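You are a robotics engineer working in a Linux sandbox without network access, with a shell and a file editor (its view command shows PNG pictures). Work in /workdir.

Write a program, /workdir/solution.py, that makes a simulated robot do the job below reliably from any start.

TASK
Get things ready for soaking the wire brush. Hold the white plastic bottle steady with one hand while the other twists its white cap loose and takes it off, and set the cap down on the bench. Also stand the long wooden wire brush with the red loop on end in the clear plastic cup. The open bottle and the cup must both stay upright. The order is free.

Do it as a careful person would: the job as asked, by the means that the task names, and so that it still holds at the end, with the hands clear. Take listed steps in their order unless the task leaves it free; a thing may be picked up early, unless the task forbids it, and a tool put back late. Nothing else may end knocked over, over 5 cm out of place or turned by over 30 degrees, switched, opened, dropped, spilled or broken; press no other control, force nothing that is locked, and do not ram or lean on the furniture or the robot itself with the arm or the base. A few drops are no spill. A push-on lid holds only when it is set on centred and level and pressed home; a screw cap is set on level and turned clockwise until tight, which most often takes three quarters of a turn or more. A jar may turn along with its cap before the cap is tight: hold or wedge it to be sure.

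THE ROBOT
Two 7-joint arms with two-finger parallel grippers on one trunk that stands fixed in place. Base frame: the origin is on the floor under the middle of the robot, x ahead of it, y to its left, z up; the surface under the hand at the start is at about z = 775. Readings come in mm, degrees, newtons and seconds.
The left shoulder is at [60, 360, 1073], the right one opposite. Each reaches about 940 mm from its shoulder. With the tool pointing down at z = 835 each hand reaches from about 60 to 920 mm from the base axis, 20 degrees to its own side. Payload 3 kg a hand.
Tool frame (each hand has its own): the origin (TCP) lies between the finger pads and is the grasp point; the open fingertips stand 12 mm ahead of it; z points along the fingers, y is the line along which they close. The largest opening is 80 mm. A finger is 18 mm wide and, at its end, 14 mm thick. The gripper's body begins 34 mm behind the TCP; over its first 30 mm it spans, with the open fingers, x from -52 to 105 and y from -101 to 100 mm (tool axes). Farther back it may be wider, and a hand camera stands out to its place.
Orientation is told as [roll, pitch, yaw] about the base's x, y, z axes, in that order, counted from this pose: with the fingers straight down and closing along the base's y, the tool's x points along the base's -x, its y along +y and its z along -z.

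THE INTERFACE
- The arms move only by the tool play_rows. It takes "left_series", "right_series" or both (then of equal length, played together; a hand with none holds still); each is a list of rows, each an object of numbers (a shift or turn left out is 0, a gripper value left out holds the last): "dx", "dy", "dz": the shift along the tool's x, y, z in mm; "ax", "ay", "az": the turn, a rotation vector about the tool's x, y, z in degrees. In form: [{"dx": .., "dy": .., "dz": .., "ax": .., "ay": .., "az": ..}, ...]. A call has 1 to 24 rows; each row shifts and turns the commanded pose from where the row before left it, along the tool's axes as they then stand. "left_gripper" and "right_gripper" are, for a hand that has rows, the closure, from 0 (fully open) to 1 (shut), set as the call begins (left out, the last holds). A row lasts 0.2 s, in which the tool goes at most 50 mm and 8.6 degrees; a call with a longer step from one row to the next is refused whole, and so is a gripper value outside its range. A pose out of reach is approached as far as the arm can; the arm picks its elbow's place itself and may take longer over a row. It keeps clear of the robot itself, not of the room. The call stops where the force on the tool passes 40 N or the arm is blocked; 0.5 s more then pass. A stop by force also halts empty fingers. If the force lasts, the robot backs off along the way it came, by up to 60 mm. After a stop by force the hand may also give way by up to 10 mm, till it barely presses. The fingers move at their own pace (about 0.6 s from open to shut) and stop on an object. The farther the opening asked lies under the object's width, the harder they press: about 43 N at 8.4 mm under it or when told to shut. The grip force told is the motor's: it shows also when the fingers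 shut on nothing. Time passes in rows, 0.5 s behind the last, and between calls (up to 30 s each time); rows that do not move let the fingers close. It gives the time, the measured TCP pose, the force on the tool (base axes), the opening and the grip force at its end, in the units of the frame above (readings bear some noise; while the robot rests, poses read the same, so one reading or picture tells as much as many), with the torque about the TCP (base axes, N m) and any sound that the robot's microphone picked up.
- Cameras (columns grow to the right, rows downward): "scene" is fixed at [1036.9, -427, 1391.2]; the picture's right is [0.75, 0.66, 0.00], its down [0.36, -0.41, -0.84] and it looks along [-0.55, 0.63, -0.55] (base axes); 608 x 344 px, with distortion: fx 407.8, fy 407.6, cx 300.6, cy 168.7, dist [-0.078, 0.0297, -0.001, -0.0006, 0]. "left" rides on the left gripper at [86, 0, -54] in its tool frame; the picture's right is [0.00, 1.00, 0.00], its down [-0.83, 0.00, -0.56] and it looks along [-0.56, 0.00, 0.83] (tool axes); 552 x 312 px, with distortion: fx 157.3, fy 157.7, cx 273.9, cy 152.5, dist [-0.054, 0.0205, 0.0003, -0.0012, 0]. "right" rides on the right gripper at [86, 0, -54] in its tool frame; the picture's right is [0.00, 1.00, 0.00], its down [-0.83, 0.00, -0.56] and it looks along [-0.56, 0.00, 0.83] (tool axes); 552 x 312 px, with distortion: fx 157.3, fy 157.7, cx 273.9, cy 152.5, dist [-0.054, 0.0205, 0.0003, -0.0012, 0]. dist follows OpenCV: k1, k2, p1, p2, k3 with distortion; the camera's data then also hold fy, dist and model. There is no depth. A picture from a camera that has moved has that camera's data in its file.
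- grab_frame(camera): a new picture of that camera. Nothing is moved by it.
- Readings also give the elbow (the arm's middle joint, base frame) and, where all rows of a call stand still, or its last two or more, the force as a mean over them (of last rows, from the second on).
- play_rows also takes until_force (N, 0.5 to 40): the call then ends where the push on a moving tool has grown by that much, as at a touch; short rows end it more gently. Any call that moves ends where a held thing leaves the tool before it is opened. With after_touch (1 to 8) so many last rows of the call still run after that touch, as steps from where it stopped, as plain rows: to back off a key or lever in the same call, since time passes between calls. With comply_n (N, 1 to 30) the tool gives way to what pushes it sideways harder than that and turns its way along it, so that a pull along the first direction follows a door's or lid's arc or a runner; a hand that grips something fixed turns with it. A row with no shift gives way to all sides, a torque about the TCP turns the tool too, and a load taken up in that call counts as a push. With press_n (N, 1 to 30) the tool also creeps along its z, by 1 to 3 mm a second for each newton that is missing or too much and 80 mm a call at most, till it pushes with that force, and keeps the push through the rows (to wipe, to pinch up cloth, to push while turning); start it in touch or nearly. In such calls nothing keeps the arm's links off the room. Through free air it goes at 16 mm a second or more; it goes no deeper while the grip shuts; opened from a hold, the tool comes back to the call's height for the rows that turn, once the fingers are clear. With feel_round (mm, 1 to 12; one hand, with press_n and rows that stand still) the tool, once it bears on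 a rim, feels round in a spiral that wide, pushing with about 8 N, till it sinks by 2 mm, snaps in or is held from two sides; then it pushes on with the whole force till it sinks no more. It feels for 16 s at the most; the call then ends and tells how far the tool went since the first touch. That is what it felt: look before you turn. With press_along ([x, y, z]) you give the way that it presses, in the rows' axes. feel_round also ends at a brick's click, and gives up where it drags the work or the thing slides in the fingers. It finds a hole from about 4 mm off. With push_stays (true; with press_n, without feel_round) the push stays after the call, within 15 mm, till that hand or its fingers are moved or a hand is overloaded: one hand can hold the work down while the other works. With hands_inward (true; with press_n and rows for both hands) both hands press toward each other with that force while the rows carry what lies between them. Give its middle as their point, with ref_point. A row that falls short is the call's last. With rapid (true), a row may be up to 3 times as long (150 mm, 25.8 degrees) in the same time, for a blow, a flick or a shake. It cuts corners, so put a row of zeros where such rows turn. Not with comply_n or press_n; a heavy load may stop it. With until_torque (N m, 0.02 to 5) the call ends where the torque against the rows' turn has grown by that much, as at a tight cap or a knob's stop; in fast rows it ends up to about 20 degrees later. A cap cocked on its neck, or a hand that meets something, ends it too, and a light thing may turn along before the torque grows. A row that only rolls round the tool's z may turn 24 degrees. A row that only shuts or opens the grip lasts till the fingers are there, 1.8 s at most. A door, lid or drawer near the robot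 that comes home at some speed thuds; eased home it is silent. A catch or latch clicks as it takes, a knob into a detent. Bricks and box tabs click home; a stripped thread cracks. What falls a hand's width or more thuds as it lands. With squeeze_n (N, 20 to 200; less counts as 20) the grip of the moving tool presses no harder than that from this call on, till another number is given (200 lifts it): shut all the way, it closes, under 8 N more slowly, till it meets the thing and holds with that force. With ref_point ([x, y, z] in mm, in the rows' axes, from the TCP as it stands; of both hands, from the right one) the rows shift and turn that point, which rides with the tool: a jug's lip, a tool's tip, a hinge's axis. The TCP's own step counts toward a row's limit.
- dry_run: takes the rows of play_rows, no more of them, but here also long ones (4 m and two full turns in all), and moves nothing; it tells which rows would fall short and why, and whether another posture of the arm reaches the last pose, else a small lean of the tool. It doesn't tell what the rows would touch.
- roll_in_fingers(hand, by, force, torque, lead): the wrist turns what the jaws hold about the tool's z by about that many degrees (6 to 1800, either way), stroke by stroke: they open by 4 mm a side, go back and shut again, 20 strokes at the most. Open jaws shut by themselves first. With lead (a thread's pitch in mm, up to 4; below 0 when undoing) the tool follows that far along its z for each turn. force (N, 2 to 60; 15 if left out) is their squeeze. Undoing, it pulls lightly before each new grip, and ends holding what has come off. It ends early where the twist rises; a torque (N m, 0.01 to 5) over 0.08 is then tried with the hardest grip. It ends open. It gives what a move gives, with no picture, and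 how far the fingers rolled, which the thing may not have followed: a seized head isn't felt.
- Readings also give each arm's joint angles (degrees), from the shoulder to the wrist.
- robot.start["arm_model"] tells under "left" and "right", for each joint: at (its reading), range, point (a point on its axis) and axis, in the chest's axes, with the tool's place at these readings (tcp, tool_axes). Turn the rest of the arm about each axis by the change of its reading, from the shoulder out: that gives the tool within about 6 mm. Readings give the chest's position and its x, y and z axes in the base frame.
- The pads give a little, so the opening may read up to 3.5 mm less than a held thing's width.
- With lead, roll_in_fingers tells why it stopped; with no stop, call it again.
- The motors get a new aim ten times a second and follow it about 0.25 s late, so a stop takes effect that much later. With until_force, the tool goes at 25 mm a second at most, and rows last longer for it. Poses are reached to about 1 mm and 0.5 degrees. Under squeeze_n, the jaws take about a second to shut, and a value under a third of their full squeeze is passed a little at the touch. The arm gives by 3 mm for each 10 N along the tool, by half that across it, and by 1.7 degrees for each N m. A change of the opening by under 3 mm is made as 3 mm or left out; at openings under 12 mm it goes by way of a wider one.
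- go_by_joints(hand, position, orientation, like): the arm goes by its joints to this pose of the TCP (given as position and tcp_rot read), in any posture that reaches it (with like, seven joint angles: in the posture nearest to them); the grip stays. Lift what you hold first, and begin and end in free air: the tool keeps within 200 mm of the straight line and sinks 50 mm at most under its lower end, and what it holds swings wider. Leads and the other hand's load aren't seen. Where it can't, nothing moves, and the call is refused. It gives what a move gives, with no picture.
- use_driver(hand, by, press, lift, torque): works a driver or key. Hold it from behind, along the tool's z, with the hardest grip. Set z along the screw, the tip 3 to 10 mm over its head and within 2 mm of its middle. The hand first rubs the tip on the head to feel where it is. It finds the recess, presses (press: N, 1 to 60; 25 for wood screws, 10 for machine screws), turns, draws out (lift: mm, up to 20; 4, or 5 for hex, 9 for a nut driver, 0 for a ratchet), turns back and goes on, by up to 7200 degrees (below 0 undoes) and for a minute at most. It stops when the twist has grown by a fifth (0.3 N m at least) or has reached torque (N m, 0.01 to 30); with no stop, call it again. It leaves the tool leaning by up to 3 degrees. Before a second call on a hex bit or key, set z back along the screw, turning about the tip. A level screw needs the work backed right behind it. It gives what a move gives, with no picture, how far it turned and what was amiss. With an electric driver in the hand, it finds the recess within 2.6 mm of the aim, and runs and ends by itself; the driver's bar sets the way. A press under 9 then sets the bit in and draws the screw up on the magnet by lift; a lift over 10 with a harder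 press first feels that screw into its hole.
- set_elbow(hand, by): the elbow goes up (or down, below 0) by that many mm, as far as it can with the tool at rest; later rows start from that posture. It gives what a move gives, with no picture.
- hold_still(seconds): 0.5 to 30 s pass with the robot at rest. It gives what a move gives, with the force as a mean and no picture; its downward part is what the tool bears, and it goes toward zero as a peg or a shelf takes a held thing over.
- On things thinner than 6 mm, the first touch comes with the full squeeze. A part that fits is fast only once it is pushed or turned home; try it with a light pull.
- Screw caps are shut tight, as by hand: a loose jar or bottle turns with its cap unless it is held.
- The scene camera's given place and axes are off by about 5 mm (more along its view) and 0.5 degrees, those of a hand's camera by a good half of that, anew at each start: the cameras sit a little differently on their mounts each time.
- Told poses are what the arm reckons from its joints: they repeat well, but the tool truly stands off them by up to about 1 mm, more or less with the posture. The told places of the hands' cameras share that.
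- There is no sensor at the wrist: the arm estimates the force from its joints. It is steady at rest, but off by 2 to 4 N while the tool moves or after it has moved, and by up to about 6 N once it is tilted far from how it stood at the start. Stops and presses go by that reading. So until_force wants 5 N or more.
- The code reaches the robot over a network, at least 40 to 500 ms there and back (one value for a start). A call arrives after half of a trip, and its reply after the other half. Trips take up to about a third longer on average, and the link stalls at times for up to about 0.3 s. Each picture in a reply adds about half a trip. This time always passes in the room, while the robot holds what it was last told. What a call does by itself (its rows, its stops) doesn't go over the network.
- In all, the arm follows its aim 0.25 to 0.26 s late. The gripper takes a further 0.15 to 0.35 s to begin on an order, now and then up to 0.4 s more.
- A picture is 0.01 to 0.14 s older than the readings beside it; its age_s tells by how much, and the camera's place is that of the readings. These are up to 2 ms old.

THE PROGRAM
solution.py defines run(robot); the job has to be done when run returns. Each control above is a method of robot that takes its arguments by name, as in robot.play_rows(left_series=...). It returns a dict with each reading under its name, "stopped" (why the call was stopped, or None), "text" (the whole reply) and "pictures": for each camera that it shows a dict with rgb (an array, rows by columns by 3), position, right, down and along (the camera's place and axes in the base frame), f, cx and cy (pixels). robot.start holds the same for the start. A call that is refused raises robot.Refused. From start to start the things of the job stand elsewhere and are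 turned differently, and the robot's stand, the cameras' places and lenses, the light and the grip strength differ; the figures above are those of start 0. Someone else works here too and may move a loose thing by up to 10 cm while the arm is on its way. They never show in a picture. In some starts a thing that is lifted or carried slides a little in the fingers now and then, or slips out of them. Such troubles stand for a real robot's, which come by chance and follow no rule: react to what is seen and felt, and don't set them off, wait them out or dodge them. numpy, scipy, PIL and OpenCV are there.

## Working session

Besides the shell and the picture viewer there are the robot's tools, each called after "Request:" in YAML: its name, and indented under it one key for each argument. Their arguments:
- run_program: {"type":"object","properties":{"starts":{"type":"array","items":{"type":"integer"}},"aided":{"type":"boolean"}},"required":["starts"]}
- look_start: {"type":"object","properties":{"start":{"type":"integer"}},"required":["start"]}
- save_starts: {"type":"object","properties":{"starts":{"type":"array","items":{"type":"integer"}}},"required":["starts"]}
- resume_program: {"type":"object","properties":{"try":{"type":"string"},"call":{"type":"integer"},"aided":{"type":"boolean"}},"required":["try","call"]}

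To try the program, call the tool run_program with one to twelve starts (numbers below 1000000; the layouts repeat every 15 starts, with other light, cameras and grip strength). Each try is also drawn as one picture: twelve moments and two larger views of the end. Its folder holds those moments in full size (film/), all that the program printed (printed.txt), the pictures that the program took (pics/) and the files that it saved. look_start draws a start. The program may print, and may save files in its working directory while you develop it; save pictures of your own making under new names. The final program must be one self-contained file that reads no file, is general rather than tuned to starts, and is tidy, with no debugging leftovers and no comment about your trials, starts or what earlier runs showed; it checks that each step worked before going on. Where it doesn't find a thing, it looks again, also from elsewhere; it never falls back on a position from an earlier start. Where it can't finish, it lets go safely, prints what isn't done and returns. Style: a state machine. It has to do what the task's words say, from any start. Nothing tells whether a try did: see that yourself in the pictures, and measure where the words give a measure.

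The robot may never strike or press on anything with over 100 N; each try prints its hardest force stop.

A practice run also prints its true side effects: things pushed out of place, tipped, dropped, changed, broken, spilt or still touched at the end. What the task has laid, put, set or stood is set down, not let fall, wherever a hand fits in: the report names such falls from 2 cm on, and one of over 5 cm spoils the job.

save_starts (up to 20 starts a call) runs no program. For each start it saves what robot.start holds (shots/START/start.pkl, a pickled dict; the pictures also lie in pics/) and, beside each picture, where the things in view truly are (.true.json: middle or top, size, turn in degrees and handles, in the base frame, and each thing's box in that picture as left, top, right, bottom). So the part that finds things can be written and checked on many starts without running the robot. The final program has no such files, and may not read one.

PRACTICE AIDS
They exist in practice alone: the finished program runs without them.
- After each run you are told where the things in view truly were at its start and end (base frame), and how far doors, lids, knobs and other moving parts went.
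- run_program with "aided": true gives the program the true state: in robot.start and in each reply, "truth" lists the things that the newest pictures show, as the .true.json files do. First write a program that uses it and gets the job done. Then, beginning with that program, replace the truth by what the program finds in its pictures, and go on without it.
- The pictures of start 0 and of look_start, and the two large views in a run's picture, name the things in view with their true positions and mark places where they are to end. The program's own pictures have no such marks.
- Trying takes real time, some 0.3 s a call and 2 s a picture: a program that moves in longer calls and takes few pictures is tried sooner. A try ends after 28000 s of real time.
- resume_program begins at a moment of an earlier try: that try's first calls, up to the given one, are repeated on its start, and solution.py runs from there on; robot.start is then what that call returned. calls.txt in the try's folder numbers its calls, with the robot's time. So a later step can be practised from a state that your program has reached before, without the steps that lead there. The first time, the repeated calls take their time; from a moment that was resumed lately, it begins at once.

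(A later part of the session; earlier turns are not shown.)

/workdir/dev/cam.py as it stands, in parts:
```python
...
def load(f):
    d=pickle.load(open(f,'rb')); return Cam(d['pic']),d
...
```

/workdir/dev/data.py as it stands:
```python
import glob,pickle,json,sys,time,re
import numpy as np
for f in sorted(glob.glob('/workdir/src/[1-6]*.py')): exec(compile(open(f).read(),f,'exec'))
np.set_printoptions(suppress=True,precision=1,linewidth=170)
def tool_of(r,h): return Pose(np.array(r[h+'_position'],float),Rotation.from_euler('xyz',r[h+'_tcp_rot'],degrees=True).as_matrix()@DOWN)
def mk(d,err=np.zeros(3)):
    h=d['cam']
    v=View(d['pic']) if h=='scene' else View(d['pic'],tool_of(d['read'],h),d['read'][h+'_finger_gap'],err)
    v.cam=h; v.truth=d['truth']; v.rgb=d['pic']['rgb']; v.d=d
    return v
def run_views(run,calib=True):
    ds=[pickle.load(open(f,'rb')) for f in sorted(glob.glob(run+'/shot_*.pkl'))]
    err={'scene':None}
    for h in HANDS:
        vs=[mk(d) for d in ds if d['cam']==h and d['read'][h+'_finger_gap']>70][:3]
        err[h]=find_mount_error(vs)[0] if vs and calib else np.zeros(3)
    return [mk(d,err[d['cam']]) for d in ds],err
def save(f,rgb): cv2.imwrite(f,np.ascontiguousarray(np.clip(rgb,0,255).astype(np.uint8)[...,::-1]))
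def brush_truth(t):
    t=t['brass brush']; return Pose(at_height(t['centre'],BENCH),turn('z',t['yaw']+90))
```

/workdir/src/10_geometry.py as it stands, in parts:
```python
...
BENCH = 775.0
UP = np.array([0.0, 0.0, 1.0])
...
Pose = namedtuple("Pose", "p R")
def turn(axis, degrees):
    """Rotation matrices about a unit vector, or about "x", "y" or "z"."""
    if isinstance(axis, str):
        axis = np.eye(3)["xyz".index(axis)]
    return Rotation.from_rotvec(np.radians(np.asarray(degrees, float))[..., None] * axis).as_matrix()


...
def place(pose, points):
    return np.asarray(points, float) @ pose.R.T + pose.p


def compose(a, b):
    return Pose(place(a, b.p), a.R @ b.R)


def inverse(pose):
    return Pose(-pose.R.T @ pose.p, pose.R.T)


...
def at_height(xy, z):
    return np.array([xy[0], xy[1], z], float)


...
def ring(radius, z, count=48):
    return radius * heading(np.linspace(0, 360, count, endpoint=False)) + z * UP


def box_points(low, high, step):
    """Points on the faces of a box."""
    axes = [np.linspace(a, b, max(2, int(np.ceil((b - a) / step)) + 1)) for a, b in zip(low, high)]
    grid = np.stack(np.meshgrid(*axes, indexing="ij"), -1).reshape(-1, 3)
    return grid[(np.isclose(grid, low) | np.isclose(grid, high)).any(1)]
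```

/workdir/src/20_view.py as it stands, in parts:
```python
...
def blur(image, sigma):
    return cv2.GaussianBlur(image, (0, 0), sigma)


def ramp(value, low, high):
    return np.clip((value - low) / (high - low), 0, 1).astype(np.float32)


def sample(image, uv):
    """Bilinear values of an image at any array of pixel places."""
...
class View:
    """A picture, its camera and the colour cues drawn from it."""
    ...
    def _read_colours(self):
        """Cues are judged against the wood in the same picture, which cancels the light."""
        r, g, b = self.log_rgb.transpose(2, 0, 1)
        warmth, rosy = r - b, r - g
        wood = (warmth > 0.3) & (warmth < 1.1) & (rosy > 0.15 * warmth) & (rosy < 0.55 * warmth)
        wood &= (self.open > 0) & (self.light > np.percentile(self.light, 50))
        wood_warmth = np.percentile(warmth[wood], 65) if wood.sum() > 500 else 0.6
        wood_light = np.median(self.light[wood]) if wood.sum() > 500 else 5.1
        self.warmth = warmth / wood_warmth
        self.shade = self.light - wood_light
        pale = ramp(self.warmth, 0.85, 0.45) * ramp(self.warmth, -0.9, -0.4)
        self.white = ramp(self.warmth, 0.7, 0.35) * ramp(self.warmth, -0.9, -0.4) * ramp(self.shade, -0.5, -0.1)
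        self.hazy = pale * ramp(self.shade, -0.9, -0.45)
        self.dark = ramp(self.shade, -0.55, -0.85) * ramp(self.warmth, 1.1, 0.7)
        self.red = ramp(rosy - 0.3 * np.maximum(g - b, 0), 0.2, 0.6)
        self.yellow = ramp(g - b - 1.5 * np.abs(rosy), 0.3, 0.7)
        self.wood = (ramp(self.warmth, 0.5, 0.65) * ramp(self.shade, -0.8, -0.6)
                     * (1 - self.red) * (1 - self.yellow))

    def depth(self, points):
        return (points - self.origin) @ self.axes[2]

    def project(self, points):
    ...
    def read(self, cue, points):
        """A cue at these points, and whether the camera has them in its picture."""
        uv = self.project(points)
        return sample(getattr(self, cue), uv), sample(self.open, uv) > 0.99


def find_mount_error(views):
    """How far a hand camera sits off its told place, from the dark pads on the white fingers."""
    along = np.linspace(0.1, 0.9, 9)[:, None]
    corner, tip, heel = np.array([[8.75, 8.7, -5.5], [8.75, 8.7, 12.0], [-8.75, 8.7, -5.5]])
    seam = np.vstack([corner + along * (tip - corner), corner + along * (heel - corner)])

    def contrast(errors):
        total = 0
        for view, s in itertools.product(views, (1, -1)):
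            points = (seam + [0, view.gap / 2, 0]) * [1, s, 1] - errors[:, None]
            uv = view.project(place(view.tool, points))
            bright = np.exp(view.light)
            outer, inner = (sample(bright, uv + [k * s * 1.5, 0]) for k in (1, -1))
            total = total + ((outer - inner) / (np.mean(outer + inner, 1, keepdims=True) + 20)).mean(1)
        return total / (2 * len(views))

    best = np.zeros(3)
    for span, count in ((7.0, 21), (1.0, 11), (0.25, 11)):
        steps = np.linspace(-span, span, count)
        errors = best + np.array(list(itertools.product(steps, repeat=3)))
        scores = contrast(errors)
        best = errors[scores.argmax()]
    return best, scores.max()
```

View /workdir/tmp/a.png

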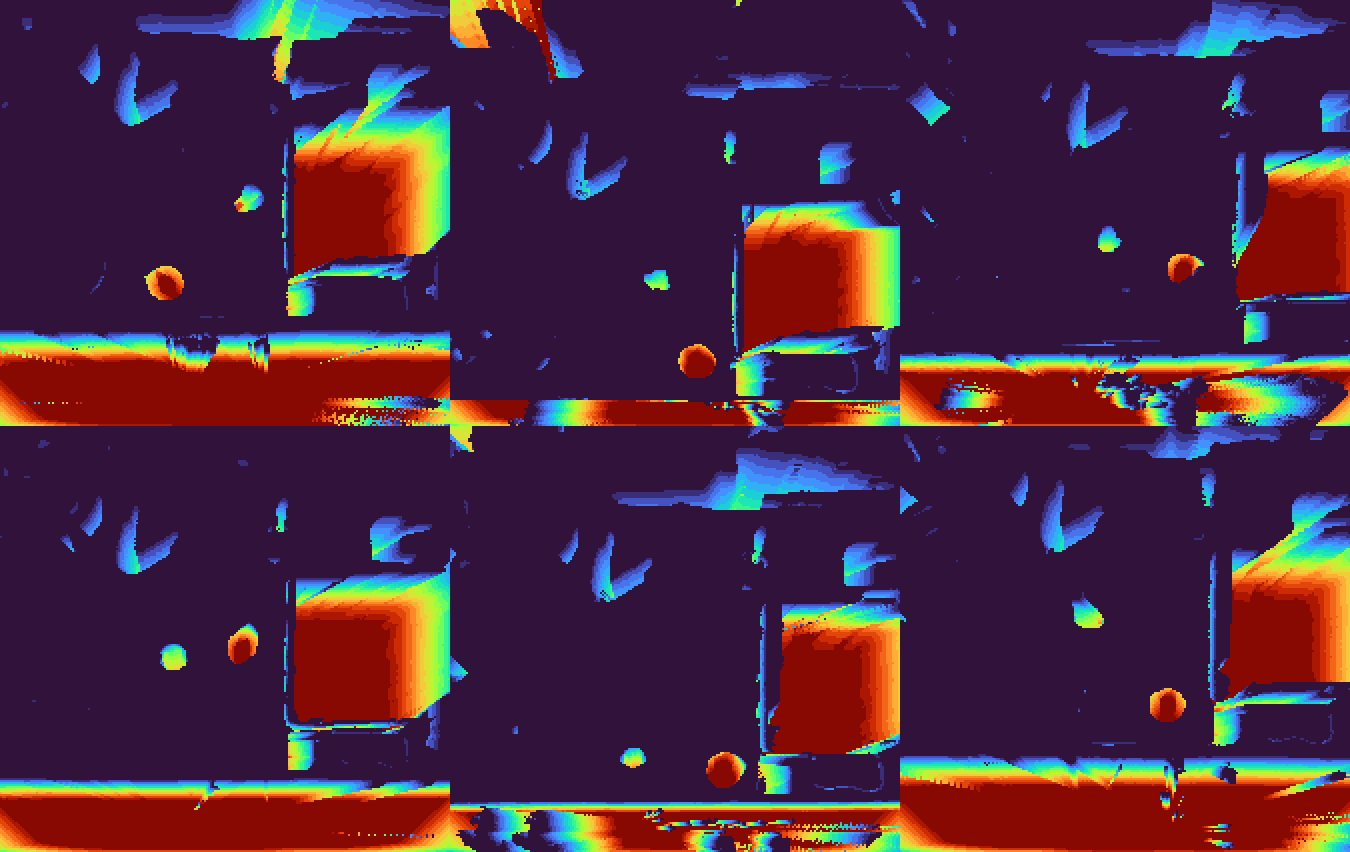

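View /workdir/tmp/b.png

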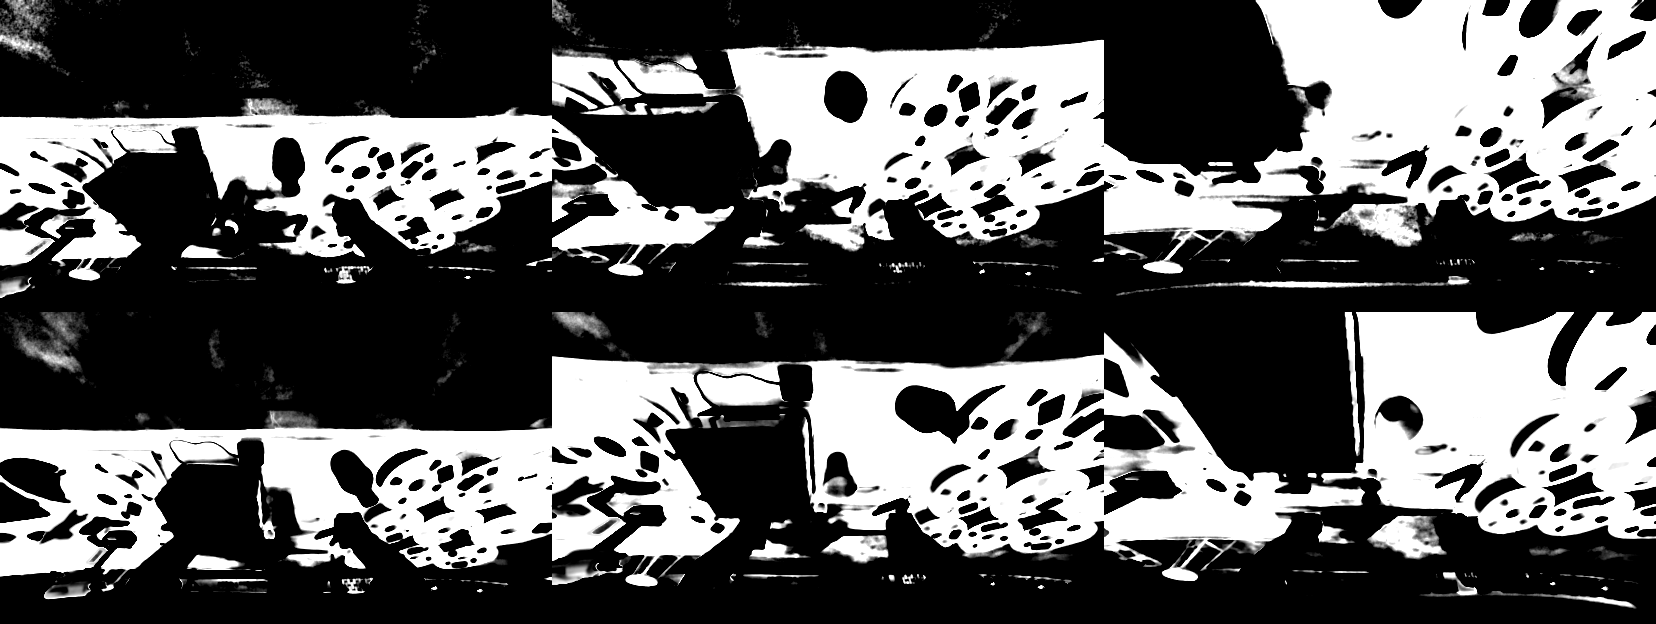

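```bash
cd /workdir && cat > tmp/t.py <<'E'
exec(open('dev/data.py').read())
rows=[]
for s in (1,5):
    vs,err=run_views(f'runs/006_start{s}')
    vs=[v for v in vs if v.cam!='scene' and v.gap>70]
    ims=[]
    for v in (vs[0],vs[1],vs[4]):
        r,g,b=v.log_rgb.transpose(2,0,1)
        tint=(g-0.45*b-0.55*r)
        p=np.sqrt(v.warmth**2+(np.minimum(v.shade+0.1,0))**2*1.0+(3*tint)**2)
        a=v.rgb[20:250,170:400]; c=np.dstack([255*(1-p/1.4)]*3)[20:250,170:400]
        ims+= [a,c]
    rows.append(np.hstack(ims))
im=np.vstack(rows).clip(0,255).astype(np.uint8)
save('tmp/a.png',cv2.resize(im,None,fx=1.3,fy=1.3,interpolation=cv2.INTER_CUBIC))
# mast
d=pickle.load(open('shots/0/start.pkl','rb')); v=View(d['pictures']['scene'])
for uv in ((105,168),(122,168),(90,172),(305,140),(0,275)):
    ray=v.axes.T@np.r_[(np.array(uv)-v.centre)/v.focal,1]; print(uv,v.origin+ray*(740-v.origin[2])/ray[2])
for h in HANDS: print(d['arm_model'][h])
E
python tmp/t.py
```

```text
(105, 168) [-56.1 -54.1 740. ]
(122, 168) [-18.7 -21.2 740. ]
(90, 172) [-68.1 -93.  740. ]
(305, 140) [273.5 461.  740. ]
(0, 275) [ 174.5 -397.9  740. ]
{'at': [4.3, -25.39, 6.4, 134.41, 2.83, 70.84, 9.16], 'range': [[-164.0, 164.0], [-99.0, 99.0], [-164.0, 164.0], [6.0, 174.0], [-164.0, 164.0], [-33.0, 179.0], [-209.0, 119.0]], 'point': [[60.0, 360.0, 0.0], [60.0, 360.0, 0.0], [-75.1, 370.2, 285.5], [-2.0, 355.4, 320.6], [382.2, 289.4, 272.6], [382.2, 289.4, 272.6], [469.2, 275.5, 165.7]], 'axis': [[0.0, 0.0, -1.0], [0.075, 0.9972, 0.0], [0.4276, -0.0322, -0.9034], [0.1749, 0.9834, 0.0478], [-0.9328, 0.15, 0.3277], [0.1591, 0.9873, 0.0011], [-0.0007, -0.001, 1.0]], 'slides': [False, False, False, False, False, False, False], 'tcp': [469.3, 275.6, 65.7], 'tool_axes': [[-1.0, -0.0001, -0.0007], [-0.0001, 1.0,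 0.001], [0.0007, 0.001, -1.0]]}
{'at': [23.2, -5.56, 5.4, 109.91, 0.61, 75.6, 28.52], 'range': [[-164.0, 164.0], [-99.0, 99.0], [-164.0, 164.0], [6.0, 174.0], [-164.0, 164.0], [-33.0, 179.0], [-209.0, 119.0]], 'point': [[60.0, -360.0, 0.0], [60.0, -360.0, 0.0], [31.9, -372.1, 314.5], [104.0, -332.7, 322.5], [448.7, -145.1, 307.0], [448.7, -145.1, 307.0], [526.0, -103.1, 200.0]], 'axis': [[0.0, 0.0, 1.0], [-0.394, 0.9191, 0.0], [-0.089, -0.0381, 0.9953], [-0.4784, 0.8781, -0.0091], [0.8517, 0.4614, -0.2483], [-0.4761, 0.8794, 0.0011], [-0.0003, 0.0012, -1.0]], 'slides': [False, False, False, False, False, False, False], 'tcp': [526.0, -102.9, 100.0], 'tool_axes': [[-1.0, 0.0016, 0.0003], [0.0016, 1.0, 0.0012], [-0.0003, 0.0012, -1.0]]}
```

View /workdir/tmp/a.png

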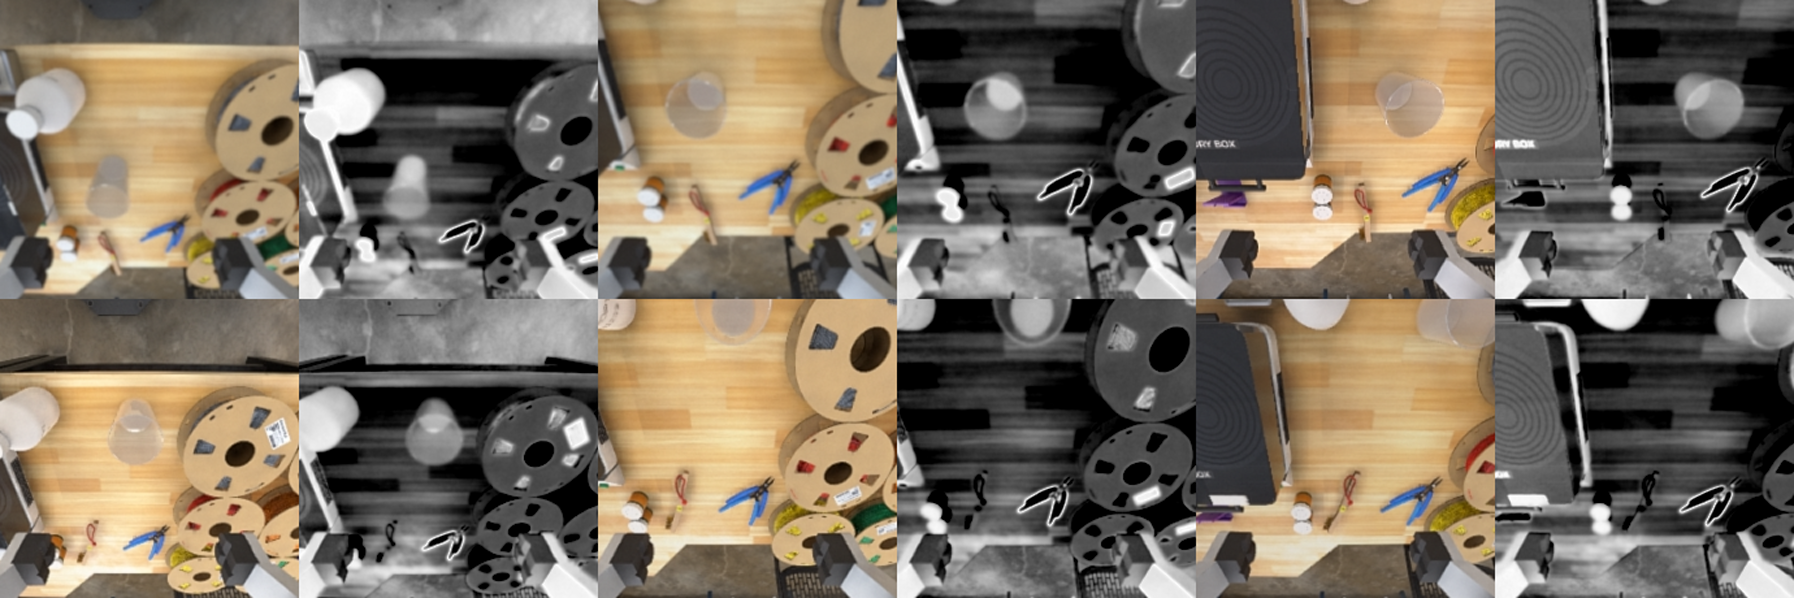

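```bash
cd /workdir && python - <<'E'
s=open('src/20_view.py').read()
old=s[s.index("        pale = ramp(self.warmth, 0.85"):s.index("        self.dark =")]
new='''        tint = 3 * (g - 0.55 * r - 0.45 * b)
        self.pallor = 1 - np.sqrt(self.warmth ** 2 + tint ** 2 + np.minimum(self.shade + 0.1, 0) ** 2)
        self.pallor = np.maximum(self.pallor, -0.2).astype(np.float32)
        self.white = ramp(self.pallor, 0.5, 0.75)
'''
open('src/20_view.py','w').write(s.replace(old,new))
E
cat > src/30_round.py <<'E'

# ---------------------------------------------------------------- finding round things

# parts: convex profiles as (radius, height over the foot); contrast: its pallor against the bench
Round = namedtuple("Round", "name parts contrast")
BOTTLE_BODY = [(37.5, 1), (37.5, 97), (14, 137)]
BOTTLE = Round("bottle", [BOTTLE_BODY, [(17, 145), (17, 161)]], 0.5)
OPEN_BOTTLE = Round("bottle", [BOTTLE_BODY, [(14, 143), (14, 158)]], 0.5)
CUP = Round("cup", [[(29, 1), (39, 110)]], 0.2)
CAP = Round("cap", [[(17, 1), (17, 16)]], 0.5)


def outline(view, feet, profile, per_leg):
    """Closed pixel outlines of a convex round body that stands on each of these feet."""
    radius, height = np.array(profile, float).T
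    away = view.origin - feet
    reach = np.hypot(away[:, :1], away[:, 1:2]) + 1e-6
    over = away[:, 2:] - height
    slope = -np.diff(radius) / np.diff(height)
    graze = np.arccos(np.clip((radius[:-1] - slope * over[:, :-1]) / reach, -1, 1))
    corners = np.hstack([np.pi * (over[:, :1] < 0), graze, np.pi * (over[:, -1:] > 0)])
    nodes = np.arange(2 * len(radius))
    steps = np.linspace(0, nodes[-1], nodes[-1] * per_leg + 1)
    blend = np.maximum(1 - np.abs(np.r_[steps[:0:-1], steps] - nodes[:, None]), 0)
    angle = np.repeat(corners, 2, 1)[:, 1:-1] @ blend * np.r_[-np.ones(len(steps) - 1), np.ones(len(steps))]
    angle += np.arctan2(away[:, 1:2], away[:, :1])
    r, z = np.repeat(radius, 2) @ blend, np.repeat(height, 2) @ blend
    return view.project(feet[:, None] + np.stack([r * np.cos(angle), r * np.sin(angle), z + 0 * angle], -1))


def outline_score(views, thing, feet, spread, per_leg):
    """How well the thing's outline parts pale from less pale, about 0 to 1, at each foot."""
    found = seen = 0
    for view in views:
        gap = np.maximum(spread * view.focal[0] / np.maximum(view.depth(feet + 60 * UP), 60), 1.3)
        uv = np.concatenate([np.stack([o[:, :-1], o[:, 1:]]) for o in
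                             (outline(view, feet, part, per_leg) for part in thing.parts)], 2)
        middle, edge = uv.mean(0), uv[1] - uv[0]
        length = np.linalg.norm(edge, axis=-1) + 1e-6
        outward = edge[..., ::-1] * [-1, 1] * (gap[:, None] / length)[..., None]
        step = sample(view.pallor, middle - outward) - sample(view.pallor, middle + outward)
        weight = length / length.sum(1, keepdims=True) * (sample(view.open, middle + outward) > 0.99)
        found = found + (weight * np.tanh(step / thing.contrast)).sum(1)
        seen = seen + weight.sum(1)
    return found / (seen + 0.3)


def square_grid(centre, span, step):
    steps = np.arange(-span, span + step / 2, step)
    return centre + np.array([(x, y, 0) for x in steps for y in steps])


def refine_round(views, thing, foot):
    for span, step, spread in ((10, 2.5, 3.5), (3, 0.75, 0), (1, 0.25, 0)):
        feet = square_grid(foot, span, step)
        scores = outline_score(views, thing, feet, spread, 14)
        foot = feet[scores.argmax()]
    return foot, scores.max()


def peaks(points, scores, count, apart):
    """Indices of the best points that keep a distance from each other."""
    scores, picked = scores.copy(), []
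    while len(picked) < count and np.isfinite(scores).any():
        picked.append(scores.argmax())
        scores[np.linalg.norm(points - points[picked[-1]], axis=1) < apart] = -np.inf
    return picked


def find_round(views, thing, feet):
    """The best foot point for a round thing near any of these, and its score."""
    scores = outline_score(views, thing, feet, 7, 6)
    return max((refine_round(views, thing, feet[i]) for i in peaks(feet, scores, 4, 25)), key=lambda f: f[1])
E
cat > tmp/t.py <<'E'
exec(open('dev/data.py').read())
for s in (0,1,2,4,5,6):
    vs,err=run_views(f'runs/006_start{s}')
    T=vs[-1].truth
    sc=[v for v in vs if v.cam=='scene']
    vs=[v for v in vs if v.cam!='scene' and v.gap>70]
    feet=square_grid(np.array([680,0,775.]),380,8)
    for th,n in ((BOTTLE,'isopropyl bottle'),(CUP,'rinse cup')):
        t=time.time(); tr=at_height(T[n]['centre'],775)
        sco=outline_score(vs,th,feet,7,6)
        res=[refine_round(vs,th,feet[i]) for i in peaks(feet,sco,4,40)]
        print(s,th.name,[(tuple((f-tr)[:2].round(1).tolist()),round(float(c),2)) for f,c in res],round(time.time()-t,1))
        print('     single',[(tuple((f-tr)[:2].round(1).tolist()),round(float(c),2)) for f,c in [refine_round([v],th,tr) for v in vs+sc]])
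E
python tmp/t.py
```

```text
0 bottle [((0.8, 0.8), 0.63), ((176.2, -168.0), 0.22), ((-55.2, -236.2), 0.11), ((137.5, -166.2), 0.11)] 1.3
     single [((2.2, 0.5), 0.52), ((1.0, 0.8), 0.47), ((1.5, 0.2), 0.19), ((1.2, 0.8), 0.56), ((0.2, 0.8), 0.52), ((0.8, 1.0), 0.17), ((-2.0, 2.2), 0.46)]
0 cup [((-171.5, 160.8), 0.64), ((0.8, -2.0), 0.69), ((254.0, -71.5), 0.33), ((-33.8, 1.5), 0.25)] 0.4
     single [((-4.0, -3.0), 0.45), ((-0.8, -2.2), 0.66), ((1.2, -0.2), 0.57), ((1.0, -1.5), 0.55), ((-1.5, -2.5), 0.65), ((0.2, -2.2), 0.58), ((1.5, 1.5), 0.55)]
1 bottle [((1.2, -0.5), 0.53), ((168.8, 80.0), 0.19), ((412.0, -74.8), 0.12), ((-53.2, -77.8), 0.1)] 1.0
     single [((2.5, -1.0), 0.43), ((2.5, -0.2), 0.29), ((-14.0, -14.0), 0.0), ((0.0, -0.8), 0.47), ((-0.2, 0.5), 0.29), ((-14.0, -14.0), 0.0), ((6.8, 14.0), 0.23)]
1 cup [((0.8, -0.2), 0.72), ((-163.0, -77.5), 0.53), ((217.8, -401.8), 0.21), ((364.8, -65.5), 0.26)] 0.4
     single [((2.0, -0.2), 0.63), ((0.0, 1.2), 0.59), ((4.5, 2.8), 0.38), ((-1.2, -2.8), 0.63), ((-1.2, -1.5), 0.61), ((2.0, -1.8), 0.33), ((-1.0, -10.5), 0.11)]
2 bottle [((1.2, -1.2), 0.59), ((58.0, 140.2), 0.17), ((-126.5, -96.2), 0.14), ((-243.5, -132.0), 0.11)] 1.0
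     single [((4.0, -3.0), 0.47), ((3.0, -2.8), 0.5), ((3.0, -1.8), 0.33), ((0.2, -1.5), 0.55), ((-0.8, -1.0), 0.47), ((0.2, 0.0), 0.38), ((-5.2, -1.8), 0.41)]
2 cup [((-63.2, -142.5), 0.6), ((-0.8, -0.5), 0.62), ((-224.2, -396.2), 0.26), ((-219.0, 84.2), 0.21)] 0.4
     single [((-3.0, 3.8), 0.4), ((4.8, -2.0), 0.47), ((1.5, -0.8), 0.44), ((-2.0, -1.8), 0.67), ((-2.2, -1.5), 0.65), ((-0.8, -0.2), 0.57), ((-3.2, -5.8), 0.7)]
4 bottle [((0.5, -1.2), 0.52), ((-9.2, 139.8), 0.26), ((-219.8, -114.8), 0.13), ((-34.2, 121.5), 0.13)] 1.0
     single [((1.2, -2.8), 0.43), ((0.5, -2.5), 0.43), ((-0.5, -3.5), 0.43), ((5.5, 0.2), 0.5), ((3.8, 0.8), 0.47), ((2.2, 1.2), 0.48), ((4.5, 1.5), 0.52)]
4 cup [((-0.2, -1.2), 0.68), ((14.2, -137.5), 0.66), ((-241.5, -355.0), 0.21), ((-238.5, -398.8), 0.21)] 0.4
     single [((-8.5, -3.5), 0.58), ((-1.0, -1.5), 0.64), ((-0.8, -1.8), 0.39), ((-2.5, -3.5), 0.65), ((3.0, 1.0), 0.7), ((2.2, 0.5), 0.64), ((5.8, -1.8), 0.7)]
5 bottle [((0.8, -1.5), 0.54), ((22.5, 182.5), 0.2), ((-19.5, -104.0), 0.1), ((-30.0, 16.8), 0.08)] 1.2
     single [((0.8, -2.0), 0.44), ((0.2, -2.8), 0.31), ((-14.0, -14.0), 0.0), ((1.5, -1.0), 0.49), ((2.5, -0.5), 0.38), ((-14.0, -14.0), 0.0), ((0.5, 2.2), 0.37)]
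5 cup [((1.5, -0.2), 0.71), ((-20.2, -176.2), 0.56), ((1.2, 278.8), 0.23), ((-35.2, -271.5), 0.2)] 0.4
     single [((-0.8, -0.5), 0.65), ((2.5, -0.8), 0.4), ((-14.0, -14.0), 0.0), ((0.2, 0.5), 0.7), ((1.5, -0.2), 0.58), ((-14.0, -14.0), 0.0), ((0.5, 0.8), 0.68)]
6 bottle [((0.8, -0.5), 0.58), ((180.8, 156.2), 0.28), ((155.2, 142.5), 0.13), ((523.0, 154.2), 0.16)] 1.1
     single [((2.5, -2.0), 0.44), ((1.2, -1.8), 0.47), ((1.8, -1.0), 0.21), ((1.0, -0.8), 0.53), ((0.5, 0.5), 0.47), ((0.8, 1.8), 0.26), ((-0.2, 7.2), 0.53)]
6 cup [((-0.8, -0.2), 0.8), ((-174.5, -154.2), 0.61), ((241.8, -227.8), 0.27), ((-177.0, 273.0), 0.24)] 0.4
     single [((5.2, 0.0), 0.7), ((-4.0, -2.0), 0.63), ((-0.8, -0.2), 0.59), ((-1.8, -2.8), 0.69), ((-0.2, -1.0), 0.69), ((0.2, 0.8), 0.65), ((1.0, 6.5), 0.65)]
```

```bash
cd /workdir && sed -i 's/np.array(\[\[8.75, 8.7, -5.5\], \[8.75, 8.7, 12.0\], \[-8.75, 8.7, -5.5\]\])/np.array([[9.6, 8.7, -5.5], [9.6, 8.7, 12.0], [-7.9, 8.7, -5.5]])/' src/20_view.py && sed -i 's/^from scipy.optimize import .*/from scipy.interpolate import CubicSpline\nfrom scipy.spatial import cKDTree/' src/10_geometry.py && cat > src/40_brush.py <<'E'

# ---------------------------------------------------------------- finding the brush

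# The brush's own frame: x runs from its middle to the bristle end, z is up as it lies.
BRUSH_TIP = np.array([104.0, -5.0, 7.0])
KNOT = np.array([-24.6, 12.1, 15.0])
LABEL = np.array([4.0, 3.4, 13.0])
LOOP = CubicSpline(np.arange(11), [
    (-30.7, 8.8, 15.8), (-45.9, 2.8, 15.8), (-62, 1.5, 15.3), (-74.8, 1.3, 14.2), (-83.3, 1.3, 13.8),
    (-90.2, -2.6, 11.8), (-91, -11.2, 7.5), (-80, -16.6, 4.5), (-64.1, -15.4, 7.3), (-49, -7.9, 14),
    (-29.8, 6.3, 14.9)])
BRUSH_SHAPE = np.vstack([box_points((-104, -6, 1), (104, 8, 13), 16), box_points((45, -21, 1), (95, -6, 13), 25),
                         LOOP(np.arange(11)), KNOT + ring(6, 3, 4)])


def brush_marks():
    """For each colour cue, points on the brush that show it (weight over 0) or don't."""
    t = np.linspace(0, 10, 41)
    cord, beside = LOOP(t), np.cross(LOOP(t, 1), UP)
    beside *= 6 / np.linalg.norm(beside, axis=1, keepdims=True)
    red = np.vstack([cord, KNOT + ring(3.5, 0, 8)])
    bare = np.vstack([cord + beside, cord - beside, KNOT + ring(10, 0, 12)])
    bare = bare[cKDTree(red[:, :2]).query(bare[:, :2])[0] > 5.5]
    yellow = LABEL + [(x, y, 0) for x in (-7, -3.5, 0, 3.5, 7) for y in (-3.5, 0, 3.5)]
    border = LABEL + np.array([(x, y, 0) for x in (-7, 0, 7) for y in (-8, 8)]
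                              + [(x, y, 0) for x in (-12, 12) for y in (-3.5, 0, 3.5)])

    def weighted(inside, outside, share):
        return np.vstack([inside, outside]), share * np.r_[np.full(len(inside), 1 / len(inside)),
                                                           np.full(len(outside), -0.7 / len(outside))]

    return {"red": weighted(red, bare, 0.65), "yellow": weighted(yellow, border, 0.35)}


BRUSH_MARKS = brush_marks()


def fit_brush(views, guess, pivot, scatter):
    """The brush pose near a guess that best shows its red loop and yellow label, and its score.

    scatter is how far it may be off, as shifts along and turns about its axes through pivot.
    """
    random = np.random.default_rng(0)
    scatter = np.array(scatter, float)
    mean, shape = np.zeros(6), np.eye(6)
    for softness in (3, 3, 2, 2, 1.5, 1, 0.5, 0.5, 0, 0, 0, 0):
        tries = mean + np.vstack([np.zeros(6), random.normal(size=(900, 6))]) @ shape.T
        R = guess.R @ Rotation.from_rotvec(tries[:, 3:] * scatter[3:], degrees=True).as_matrix()
        p = place(guess, pivot + tries[:, :3] * scatter[:3]) - R @ pivot
        found = seen = 0
        for view, (cue, (points, weights)) in itertools.product(views, BRUSH_MARKS.items()):
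            uv = view.project(points @ R.transpose(0, 2, 1) + p[:, None])
            pixels = softness * view.focal[0] / max(view.depth(place(guess, KNOT)), 50)
            found = found + sample(blur(getattr(view, cue) * view.open, max(pixels, 0.4)), uv) @ weights
            seen = seen + sample(view.open, uv[0]) @ np.maximum(weights, 0)
        scores = found / (seen + 0.1)
        order = np.argsort(0.004 * scores.max() * (tries ** 2).sum(1) - scores)[:50]
        mean = tries[order].mean(0)
        shape = np.linalg.cholesky(0.7 * np.cov(tries[order].T) + 0.3 * shape @ shape.T)
    return Pose(p[order[0]], R[order[0]]), scores[order[0]]


def find_brush(views, centre, span):
    """The best pose of the brush lying on the bench round this centre, and its score."""
    step, pivot = 3.0, np.array([-40.0, 0, 13])
    cells = square_grid(at_height(centre, BENCH + pivot[2]), span + 60, step)
    size = int(round(np.sqrt(len(cells))))
    plans = {cue: blur(mean_cue(views, cue, cells).reshape(size, size), 0.7) for cue in BRUSH_MARKS}
    yaws = np.arange(0, 360, 6)
    scores = np.zeros((len(yaws), size, size), np.float32)
    for (i, yaw), (cue, (points, weights)) in itertools.product(enumerate(yaws), BRUSH_MARKS.items()):
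        pattern = np.zeros((45, 45), np.float32)
        spots = np.round((points - pivot) @ turn("z", yaw).T / step).astype(int) + 22
        np.add.at(pattern, (spots[:, 0], spots[:, 1]), weights)
        scores[i] += cv2.filter2D(plans[cue], -1, pattern, borderType=cv2.BORDER_CONSTANT)
    best_yaw = yaws[scores.argmax(0).ravel()]
    fits = []
    for i in peaks(cells, scores.max(0).ravel(), 3, 30):
        R = turn("z", best_yaw[i])
        fits.append(fit_brush(views, Pose(cells[i] - R @ pivot, R), pivot, (4, 4, 0, 0, 0, 5)))
    return max(fits, key=lambda fit: fit[1])
E
cat >> src/20_view.py <<'E'


def mean_cue(views, cue, points):
    """A cue at these points, averaged over the views that have them in their picture."""
    values, seen = np.array([view.read(cue, points) for view in views], np.float32).transpose(1, 0, 2)
    return (values * seen).sum(0) / np.maximum(seen.sum(0), min(len(views), 2))
E
cat > tmp/t.py <<'E'
exec(open('dev/data.py').read())
for s in (0,1,2,4,5,6):
    vs,err=run_views(f'runs/006_start{s}')
    T=vs[-1].truth
    vs=[v for v in vs if v.cam!='scene' and v.gap>70]
    t=time.time(); tr=brush_truth(T)
    b,sc=find_brush(vs,[680,0],380)
    e=compose(inverse(tr),b)
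    print(s,e.p,Rotation.from_matrix(e.R).as_rotvec(degrees=True),round(sc,2),round(time.time()-t,1))
    o=[]
    for v in vs:
        b,sc=find_brush([v],tr.p,130); e=compose(inverse(tr),b)
        o.append((*place(e,[-75,0,0])[:2].round(0)-[-75,0],round(Rotation.from_matrix(e.R).as_rotvec(degrees=True)[2]),round(float(sc),2)))
    print('    ',[tuple(float(x) for x in a) for a in o])
E
python tmp/t.py; ls runs/005_start14 runs/004_start8 runs/002_start0 runs/003_start0 | tr '\n' ' '
```

```text
0 [1.  3.6 0. ] [ 0.   0.  -0.3] 0.24 2.6
     [(239.0, 35.0, 65.0, 0.25), (271.0, 84.0, -149.0, 0.23), (2.0, 4.0, 0.0, 0.43), (268.0, 69.0, -139.0, 0.33), (261.0, 52.0, -129.0, 0.25), (1.0, 4.0, -1.0, 0.43)]
1 [-0.2  1.7  0. ] [0.  0.  0.1] 0.26 2.8
     [(0.0, 8.0, -7.0, 0.04), (4.0, 3.0, 0.0, 0.12), (3.0, 3.0, 0.0, 0.35), (-3.0, 0.0, 1.0, 0.15), (-2.0, 1.0, 0.0, 0.3), (-1.0, 1.0, 0.0, 0.55)]
2 [-0.2 -0.2  0. ] [ 0.   0.  -0.1] 0.29 2.7
     [(7.0, 16.0, -21.0, 0.15), (7.0, -2.0, 0.0, 0.32), (4.0, -1.0, 0.0, 0.52), (-6.0, -1.0, -1.0, 0.09), (-3.0, -0.0, 0.0, 0.25), (-2.0, 1.0, 0.0, 0.5)]
4 [-129.7  202.7    0. ] [  0.    0.  -40.5] 0.17 2.7
     [(152.0, 189.0, 176.0, 0.13), (118.0, 110.0, 78.0, 0.18), (1.0, -0.0, 0.0, 0.39), (7.0, -1.0, 2.0, 0.06), (166.0, 190.0, 173.0, 0.4), (4.0, 2.0, -1.0, 0.39)]
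5 [1.2 1.  0. ] [ 0.   0.  -0.7] 0.37 2.9
     [(1.0, 1.0, 0.0, 0.12), (1.0, 2.0, -1.0, 0.3), (1.0, 2.0, -1.0, 0.57), (2.0, 2.0, 0.0, 0.13), (1.0, 2.0, -1.0, 0.32), (1.0, 2.0, -1.0, 0.6)]
6 [1.3 1.  0. ] [0.  0.  0.1] 0.54 2.7
     [(0.0, 2.0, 0.0, 0.36), (0.0, 2.0, 0.0, 0.55), (1.0, 2.0, 1.0, 0.66), (2.0, 2.0, 0.0, 0.38), (2.0, 1.0, -1.0, 0.6), (2.0, -0.0, -1.0, 0.75)]
runs/002_start0: calls.txt film film.png pics printed.txt shot_01_right.pkl shot_02_right.pkl shot_03_right.pkl shot_04_right.pkl shot_05_right.pkl shot_06_right.pkl shot_07_right.pkl shot_08_right.pkl shot_09_left.pkl shot_10_scene.pkl shot_11_left.pkl shot_12_scene.pkl solution.py  runs/003_start0: calls.txt film film.png pics printed.txt shot_01_left.pkl shot_02_left.pkl shot_03_left.pkl shot_04_left.pkl shot_05_left.pkl shot_06_left.pkl shot_07_scene.pkl shot_08_scene.pkl shot_09_scene.pkl shot_10_scene.pkl shot_11_scene.pkl shot_12_scene.pkl shot_13_scene.pkl shot_14_right.pkl solution.py  runs/004_start8: calls.txt film film.png pics printed.txt shot_01_left.pkl shot_02_scene.pkl shot_03_left.pkl shot_04_left.pkl shot_05_scene.pkl shot_06_left.pkl shot_07_right.pkl shot_08_scene.pkl shot_09_right.pkl shot_10_scene.pkl shot_11_left.pkl shot_12_scene.pkl shot_13_scene.pkl shot_14_scene.pkl shot_15_scene.pkl shot_16_scene.pkl shot_17_right.pkl shot_18_scene.pkl shot_19_right.pkl shot_20_left.pkl solution.py  runs/005_start14: calls.txt film film.png pics printed.txt shot_01_scene.pkl shot_02_scene.pkl shot_03_scene.pkl shot_04_scene.pkl shot_05_left.pkl shot_06_left.pkl shot_07_left.pkl shot_08_scene.pkl shot_09_left.pkl shot_10_left.pkl shot_11_left.pkl shot_12_left.pkl shot_13_scene.pkl shot_14_left.pkl shot_15_scene.pkl shot_16_left.pkl shot_17_scene.pkl shot_18_left.pkl shot_19_scene.pkl shot_20_left.pkl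 shot_21_left.pkl shot_22_left.pkl shot_23_scene.pkl shot_24_scene.pkl solution.py 
```

```bash
cd /workdir && python - <<'E'
s=open('src/20_view.py').read()
s=s[:s.index("\n\ndef mean_cue")]+'''

def mean_cue(views, cue, points):
    """A cue at these points, averaged over the views that show them; near views count more."""
    total = weights = 0
    for view in views:
        values, seen = view.read(cue, points)
        weight = seen * view.detail(points) ** 2
        total, weights = total + weight * values, weights + weight
    return (total / (weights + 0.01)).astype(np.float32)
'''
s=s.replace('''    def depth(self, points):
        return (points - self.origin) @ self.axes[2]
''','''    def detail(self, points):
        """Pixels to the mm at these points."""
        return self.focal[0] / np.maximum(np.linalg.norm(points - self.origin, axis=-1), 50)
''')
open('src/20_view.py','w').write(s)
s=open('src/30_round.py').read()
s=s.replace("np.maximum(spread * view.focal[0] / np.maximum(view.depth(feet + 60 * UP), 60), 1.3)","np.maximum(spread * view.detail(feet + 60 * UP), 1.3)")
open('src/30_round.py','w').write(s)
s=open('src/40_brush.py').read()
s=s.replace('''            pixels = softness * view.focal[0] / max(view.depth(place(guess, KNOT)), 50)
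            found = found + sample(blur(getattr(view, cue) * view.open, max(pixels, 0.4)), uv) @ weights
            seen = seen + sample(view.open, uv[0]) @ np.maximum(weights, 0)
        scores = found / (seen + 0.1)
''','''            detail = view.detail(place(guess, KNOT))
            picture = blur(getattr(view, cue) * view.open, max(softness * detail, 0.4))
            found = found + detail ** 2 * sample(picture, uv) @ weights
            seen = seen + detail ** 2 * (0.1 + sample(view.open, uv[0])) @ np.maximum(weights, 0)
        scores = found / seen
''')
s=s.replace("def find_brush(views, centre, span):","def find_brush(views, centre, span, room):")
s=s.replace('''    fits = []
    for i in peaks(cells, scores.max(0).ravel(), 3, 30):''','''    fits = []
    for i in peaks(cells, scores.max(0).ravel() * (room.top(cells) < BENCH + 50), 3, 30):''')
open('src/40_brush.py','w').write(s)
E
cat > src/50_room.py <<'E'

# ---------------------------------------------------------------- what stands in the way

class Room:
    """A height map of all that stands on the bench beside the things of the job."""

    CELL = 5.0
    CORNER = np.array([150.0, -650.0, BENCH])
    SHAPE = (200, 260, 50)
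    DRYER_TOP, SPOOL_TOP, CANISTER_TOP = 922.0, 841.0, 827.0

    def __init__(self, views):
        index = np.stack(np.meshgrid(*map(np.arange, self.SHAPE[:2]), [0], indexing="ij"), -1)[:, :, 0]
        self.cells = self.CORNER + self.CELL * index
        self.wood = mean_cue(views, "wood", self.cells) > 0.6
        self.bench = self._filled(self._largest(self._opened(self.wood, 25)), cv2.convexHull)
        self.carved = self._carve(views)
        self.height = np.maximum.reduce([self._dryer(views), self._spools(views), self._canisters(views)])
        self.field = self.free = None

    def _opened(self, mask, width):
        return ndimage.binary_opening(mask, np.ones((int(width / self.CELL),) * 2))

    @staticmethod
    def _largest(mask):
        labels, count = ndimage.label(mask)
        return labels == 1 + np.argmax(np.bincount(labels.ravel())[1:]) if count else mask

    @staticmethod
    def _filled(mask, corners_of):
        filled = np.zeros(mask.shape, np.uint8)
        if mask.any():
            corners = corners_of(cv2.findNonZero(mask.astype(np.uint8)))
            cv2.fillConvexPoly(filled, np.round(corners).astype(np.int32), 1)
        return filled > 0

    def _level(self, z):
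        return self.cells + (z - BENCH) * UP

    def _hides_wood(self, views, z):
        values, seen = np.array([view.read("wood", self._level(z)) for view in views]).transpose(1, 0, 2, 3)
        return (values * seen).max(0) < 0.5

    def _carve(self, views):
        """Whatever hides the wood from every camera."""
        height = np.full(self.SHAPE[:2], BENCH)
        standing = ndimage.binary_erosion(self.bench, iterations=3)
        for z in np.arange(BENCH + 4, 870, 8):
            standing &= self._hides_wood(views, z)
            height[standing] = z + 4
        return ndimage.grey_opening(height, 2)

    def _dryer(self, views):
        z = self.DRYER_TOP - 5
        lid = self.bench & self._hides_wood(views, z) & (mean_cue(views, "dark", self._level(z)) > 0.35)
        lid = self._filled(self._largest(self._opened(lid, 110)), lambda p: cv2.boxPoints(cv2.minAreaRect(p)))
        return np.where(ndimage.binary_dilation(lid, np.ones((3, 3))), self.DRYER_TOP, BENCH)

    def _discs(self, inner, outer, radius, least):
        """Middles of the discs where one cue fills the radius and another lies round it."""
        reach = np.hypot(*np.mgrid[-12:13, -12:13]) * self.CELL
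        disc, rim = reach < radius - 4, (reach > radius + 6) & (reach < radius + 18)
        scores = np.minimum(*(cv2.filter2D(cue, -1, k / k.sum()) for cue, k in ((inner, disc), (outer, rim))))
        scores = np.where(self.bench & (scores > least), scores, -np.inf).ravel()
        points = self.cells.reshape(-1, 3)
        return points[peaks(points, scores, 12, 1.5 * radius)]

    def _cylinders(self, middles, radius, top):
        height = np.full(self.SHAPE[:2], BENCH)
        for middle in middles:
            height[np.linalg.norm(self.cells - middle, axis=-1) < radius] = top
        return height

    def _spools(self, views):
        level = self._level(self.SPOOL_TOP)
        self.hubs = self._discs(mean_cue(views, "hollow", level), mean_cue(views, "wood", level), 27, 0.55)
        return self._cylinders(self.hubs, 104, self.SPOOL_TOP)

    def _canisters(self, views):
        white = mean_cue(views, "white", self._level(self.CANISTER_TOP))
        self.cans = self._discs(white, 1 - white, 22, 0.6)
        return self._cylinders(self.cans, 26, self.CANISTER_TOP)

    def leave_out(self, points, radii):
        """Finish the map, without the carved shapes of the job's things at these points."""
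        carved = self.carved.copy()
        for point, radius in zip(points, radii):
            carved[np.linalg.norm((self.cells - point)[..., :2], axis=-1) < radius] = BENCH
        self.height = np.maximum(self.height, ndimage.grey_dilation(carved, 3))
        solid = self.height[..., None] > BENCH + self.CELL * (np.arange(self.SHAPE[2]) + 0.1)
        self.field = ndimage.distance_transform_edt(~solid).astype(np.float32) * self.CELL - self.CELL / 2
        self.free = ndimage.distance_transform_edt(self.bench & (self.height == BENCH)) * self.CELL

    def _look_up(self, table, points):
        index = np.moveaxis((points - self.CORNER) / self.CELL, -1, 0)[:table.ndim]
        return ndimage.map_coordinates(table, index, order=1, mode="nearest")

    def top(self, points):
        return self._look_up(self.height, points)

    def clearance(self, points):
        return self._look_up(self.field, points)
E
python - <<'E'
s=open('/workdir/src/20_view.py').read()
s=s.replace("        self.dark = ramp(self.shade, -0.55, -0.85) * ramp(self.warmth, 1.1, 0.7)\n","        self.hollow = ramp(self.shade, -0.5, -0.8)\n        self.dark = self.hollow * ramp(self.warmth, 1.1, 0.7)\n")
open('/workdir/src/20_view.py','w').write(s)
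E
cat > tmp/t.py <<'E'
exec(open('dev/data.py').read())
out=[]
for s,off in ((0,(0,0)),(1,(-150,0)),(2,(-50,-100)),(4,(-50,0)),(5,(-100,-50)),(6,(0,-50))):
    vs,err=run_views(f'runs/006_start{s}')
    T=vs[-1].truth
    vs=[v for v in vs if v.cam!='scene' and v.gap>70]
    t=time.time(); r=Room(vs); t1=time.time()-t
    tr=brush_truth(T)
    b,sc=find_brush(vs,[680,0],380,r); e=compose(inverse(tr),b)
    pts=[np.array(T[n]['centre']) for n in('isopropyl bottle','rinse cup')]+list(place(b,BRUSH_SHAPE))
    t=time.time(); r.leave_out(pts,[58,58]+[12]*len(BRUSH_SHAPE))
    print(s,round(t1,1),round(time.time()-t,1),e.p,round(sc,2),'hubs',(r.hubs[:,:2]-off).astype(int).tolist(),'cans',(r.cans[:,:2]-off).astype(int).tolist())
    im=cv2.applyColorMap(((r.height-775)/160*255).clip(0,255).astype(np.uint8),cv2.COLORMAP_TURBO)[...,::-1].copy()
    im[~r.bench]//=2; im[r.wood&(r.height==775)]=(90,70,50)
    im=cv2.resize(im,None,fx=2.5,fy=2.5,interpolation=0)
    def px(x,y): return (int((y+off[1]+650+2.5)/2),int((x+off[0]-150+2.5)/2))
    cv2.rectangle(im,px(530,-365),px(840,-115),(255,255,255));cv2.rectangle(im,px(540,-365),px(790,-115),(255,255,255))
    for x,y,rr in((572,314,100),(773,326,100),(890,-100,22),(940,-100,22)): cv2.circle(im,px(x,y),rr//2,(255,255,255))
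    out.append(im[::-1,::-1][:470,70:580])
save('tmp/a.png',np.vstack([np.hstack(out[:3]),np.hstack(out[3:])]))
E
python tmp/t.py
```

```text
0 0.5 0.4 [1.1 3.5 0. ] 0.27 hubs [[570, 315], [770, 325], [580, 515], [675, 585], [785, 525], [680, 460], [715, 425], [645, 415], [975, 320], [840, 435], [505, 415], [885, 580]] cans [[840, 380], [945, 515], [990, 410], [540, 385], [565, 475], [820, 615], [690, -50], [880, -100], [475, -115], [500, 90]]
1 0.6 0.5 [0.1 1.7 0. ] 0.29 hubs [[570, 315], [770, 325], [580, 515], [975, 320], [880, -505], [785, 530], [985, 525], [715, 425], [680, 585], [685, 460], [875, 255], [675, 400]] cans [[940, -475], [940, 515], [880, -100], [985, 405], [835, 380], [820, 615], [940, -100], [530, 380], [560, 475], [475, -115], [505, -20]]
2 0.5 0.4 [-0.3  0.2  0. ] 0.31 hubs [[570, 310], [770, 325], [580, 515], [780, 525], [980, 320], [985, 520], [575, 715], [775, 720], [715, 425], [875, 260], [680, 590], [710, 620]] cans [[880, -100], [945, 505], [820, 605], [840, 370], [565, 465], [990, 400], [545, 380], [935, -100], [475, -115], [735, -110], [1000, -25], [560, -110]]
4 0.5 0.5 [1.7 0.  0. ] 0.23 hubs [[570, 310], [775, 325], [580, 515], [885, -505], [780, 525], [980, 325], [990, 525], [875, 240], [720, 430], [675, 580], [665, 405], [685, 455]] cans [[535, 380], [570, 465], [945, -480], [945, -100], [840, 375], [885, -100], [990, 410], [945, 515], [820, 610], [475, -120], [670, -545], [680, -15]]
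5 0.8 0.8 [1.2 1.  0. ] 0.41 hubs [[570, 315], [770, 325], [580, 515], [780, 525], [975, 320], [985, 525], [875, 255], [715, 425], [675, 590], [700, 630], [665, 410], [680, 455]] cans [[535, 380], [570, 465], [945, -480], [835, 380], [880, -100], [940, 515], [820, 610], [980, 405], [940, -95], [470, -120], [485, -30], [1010, -45]]
6 0.6 0.6 [1.2 1.  0. ] 0.51 hubs [[575, 315], [775, 325], [580, 515], [785, 530], [990, 525], [980, 325], [870, 255], [720, 430], [685, 455], [675, 590], [680, 405], [705, 630]] cans [[880, -100], [945, 525], [845, 375], [995, 410], [470, -115], [935, -100], [705, 115], [830, 615], [550, 390], [565, 475], [510, -15]]
```

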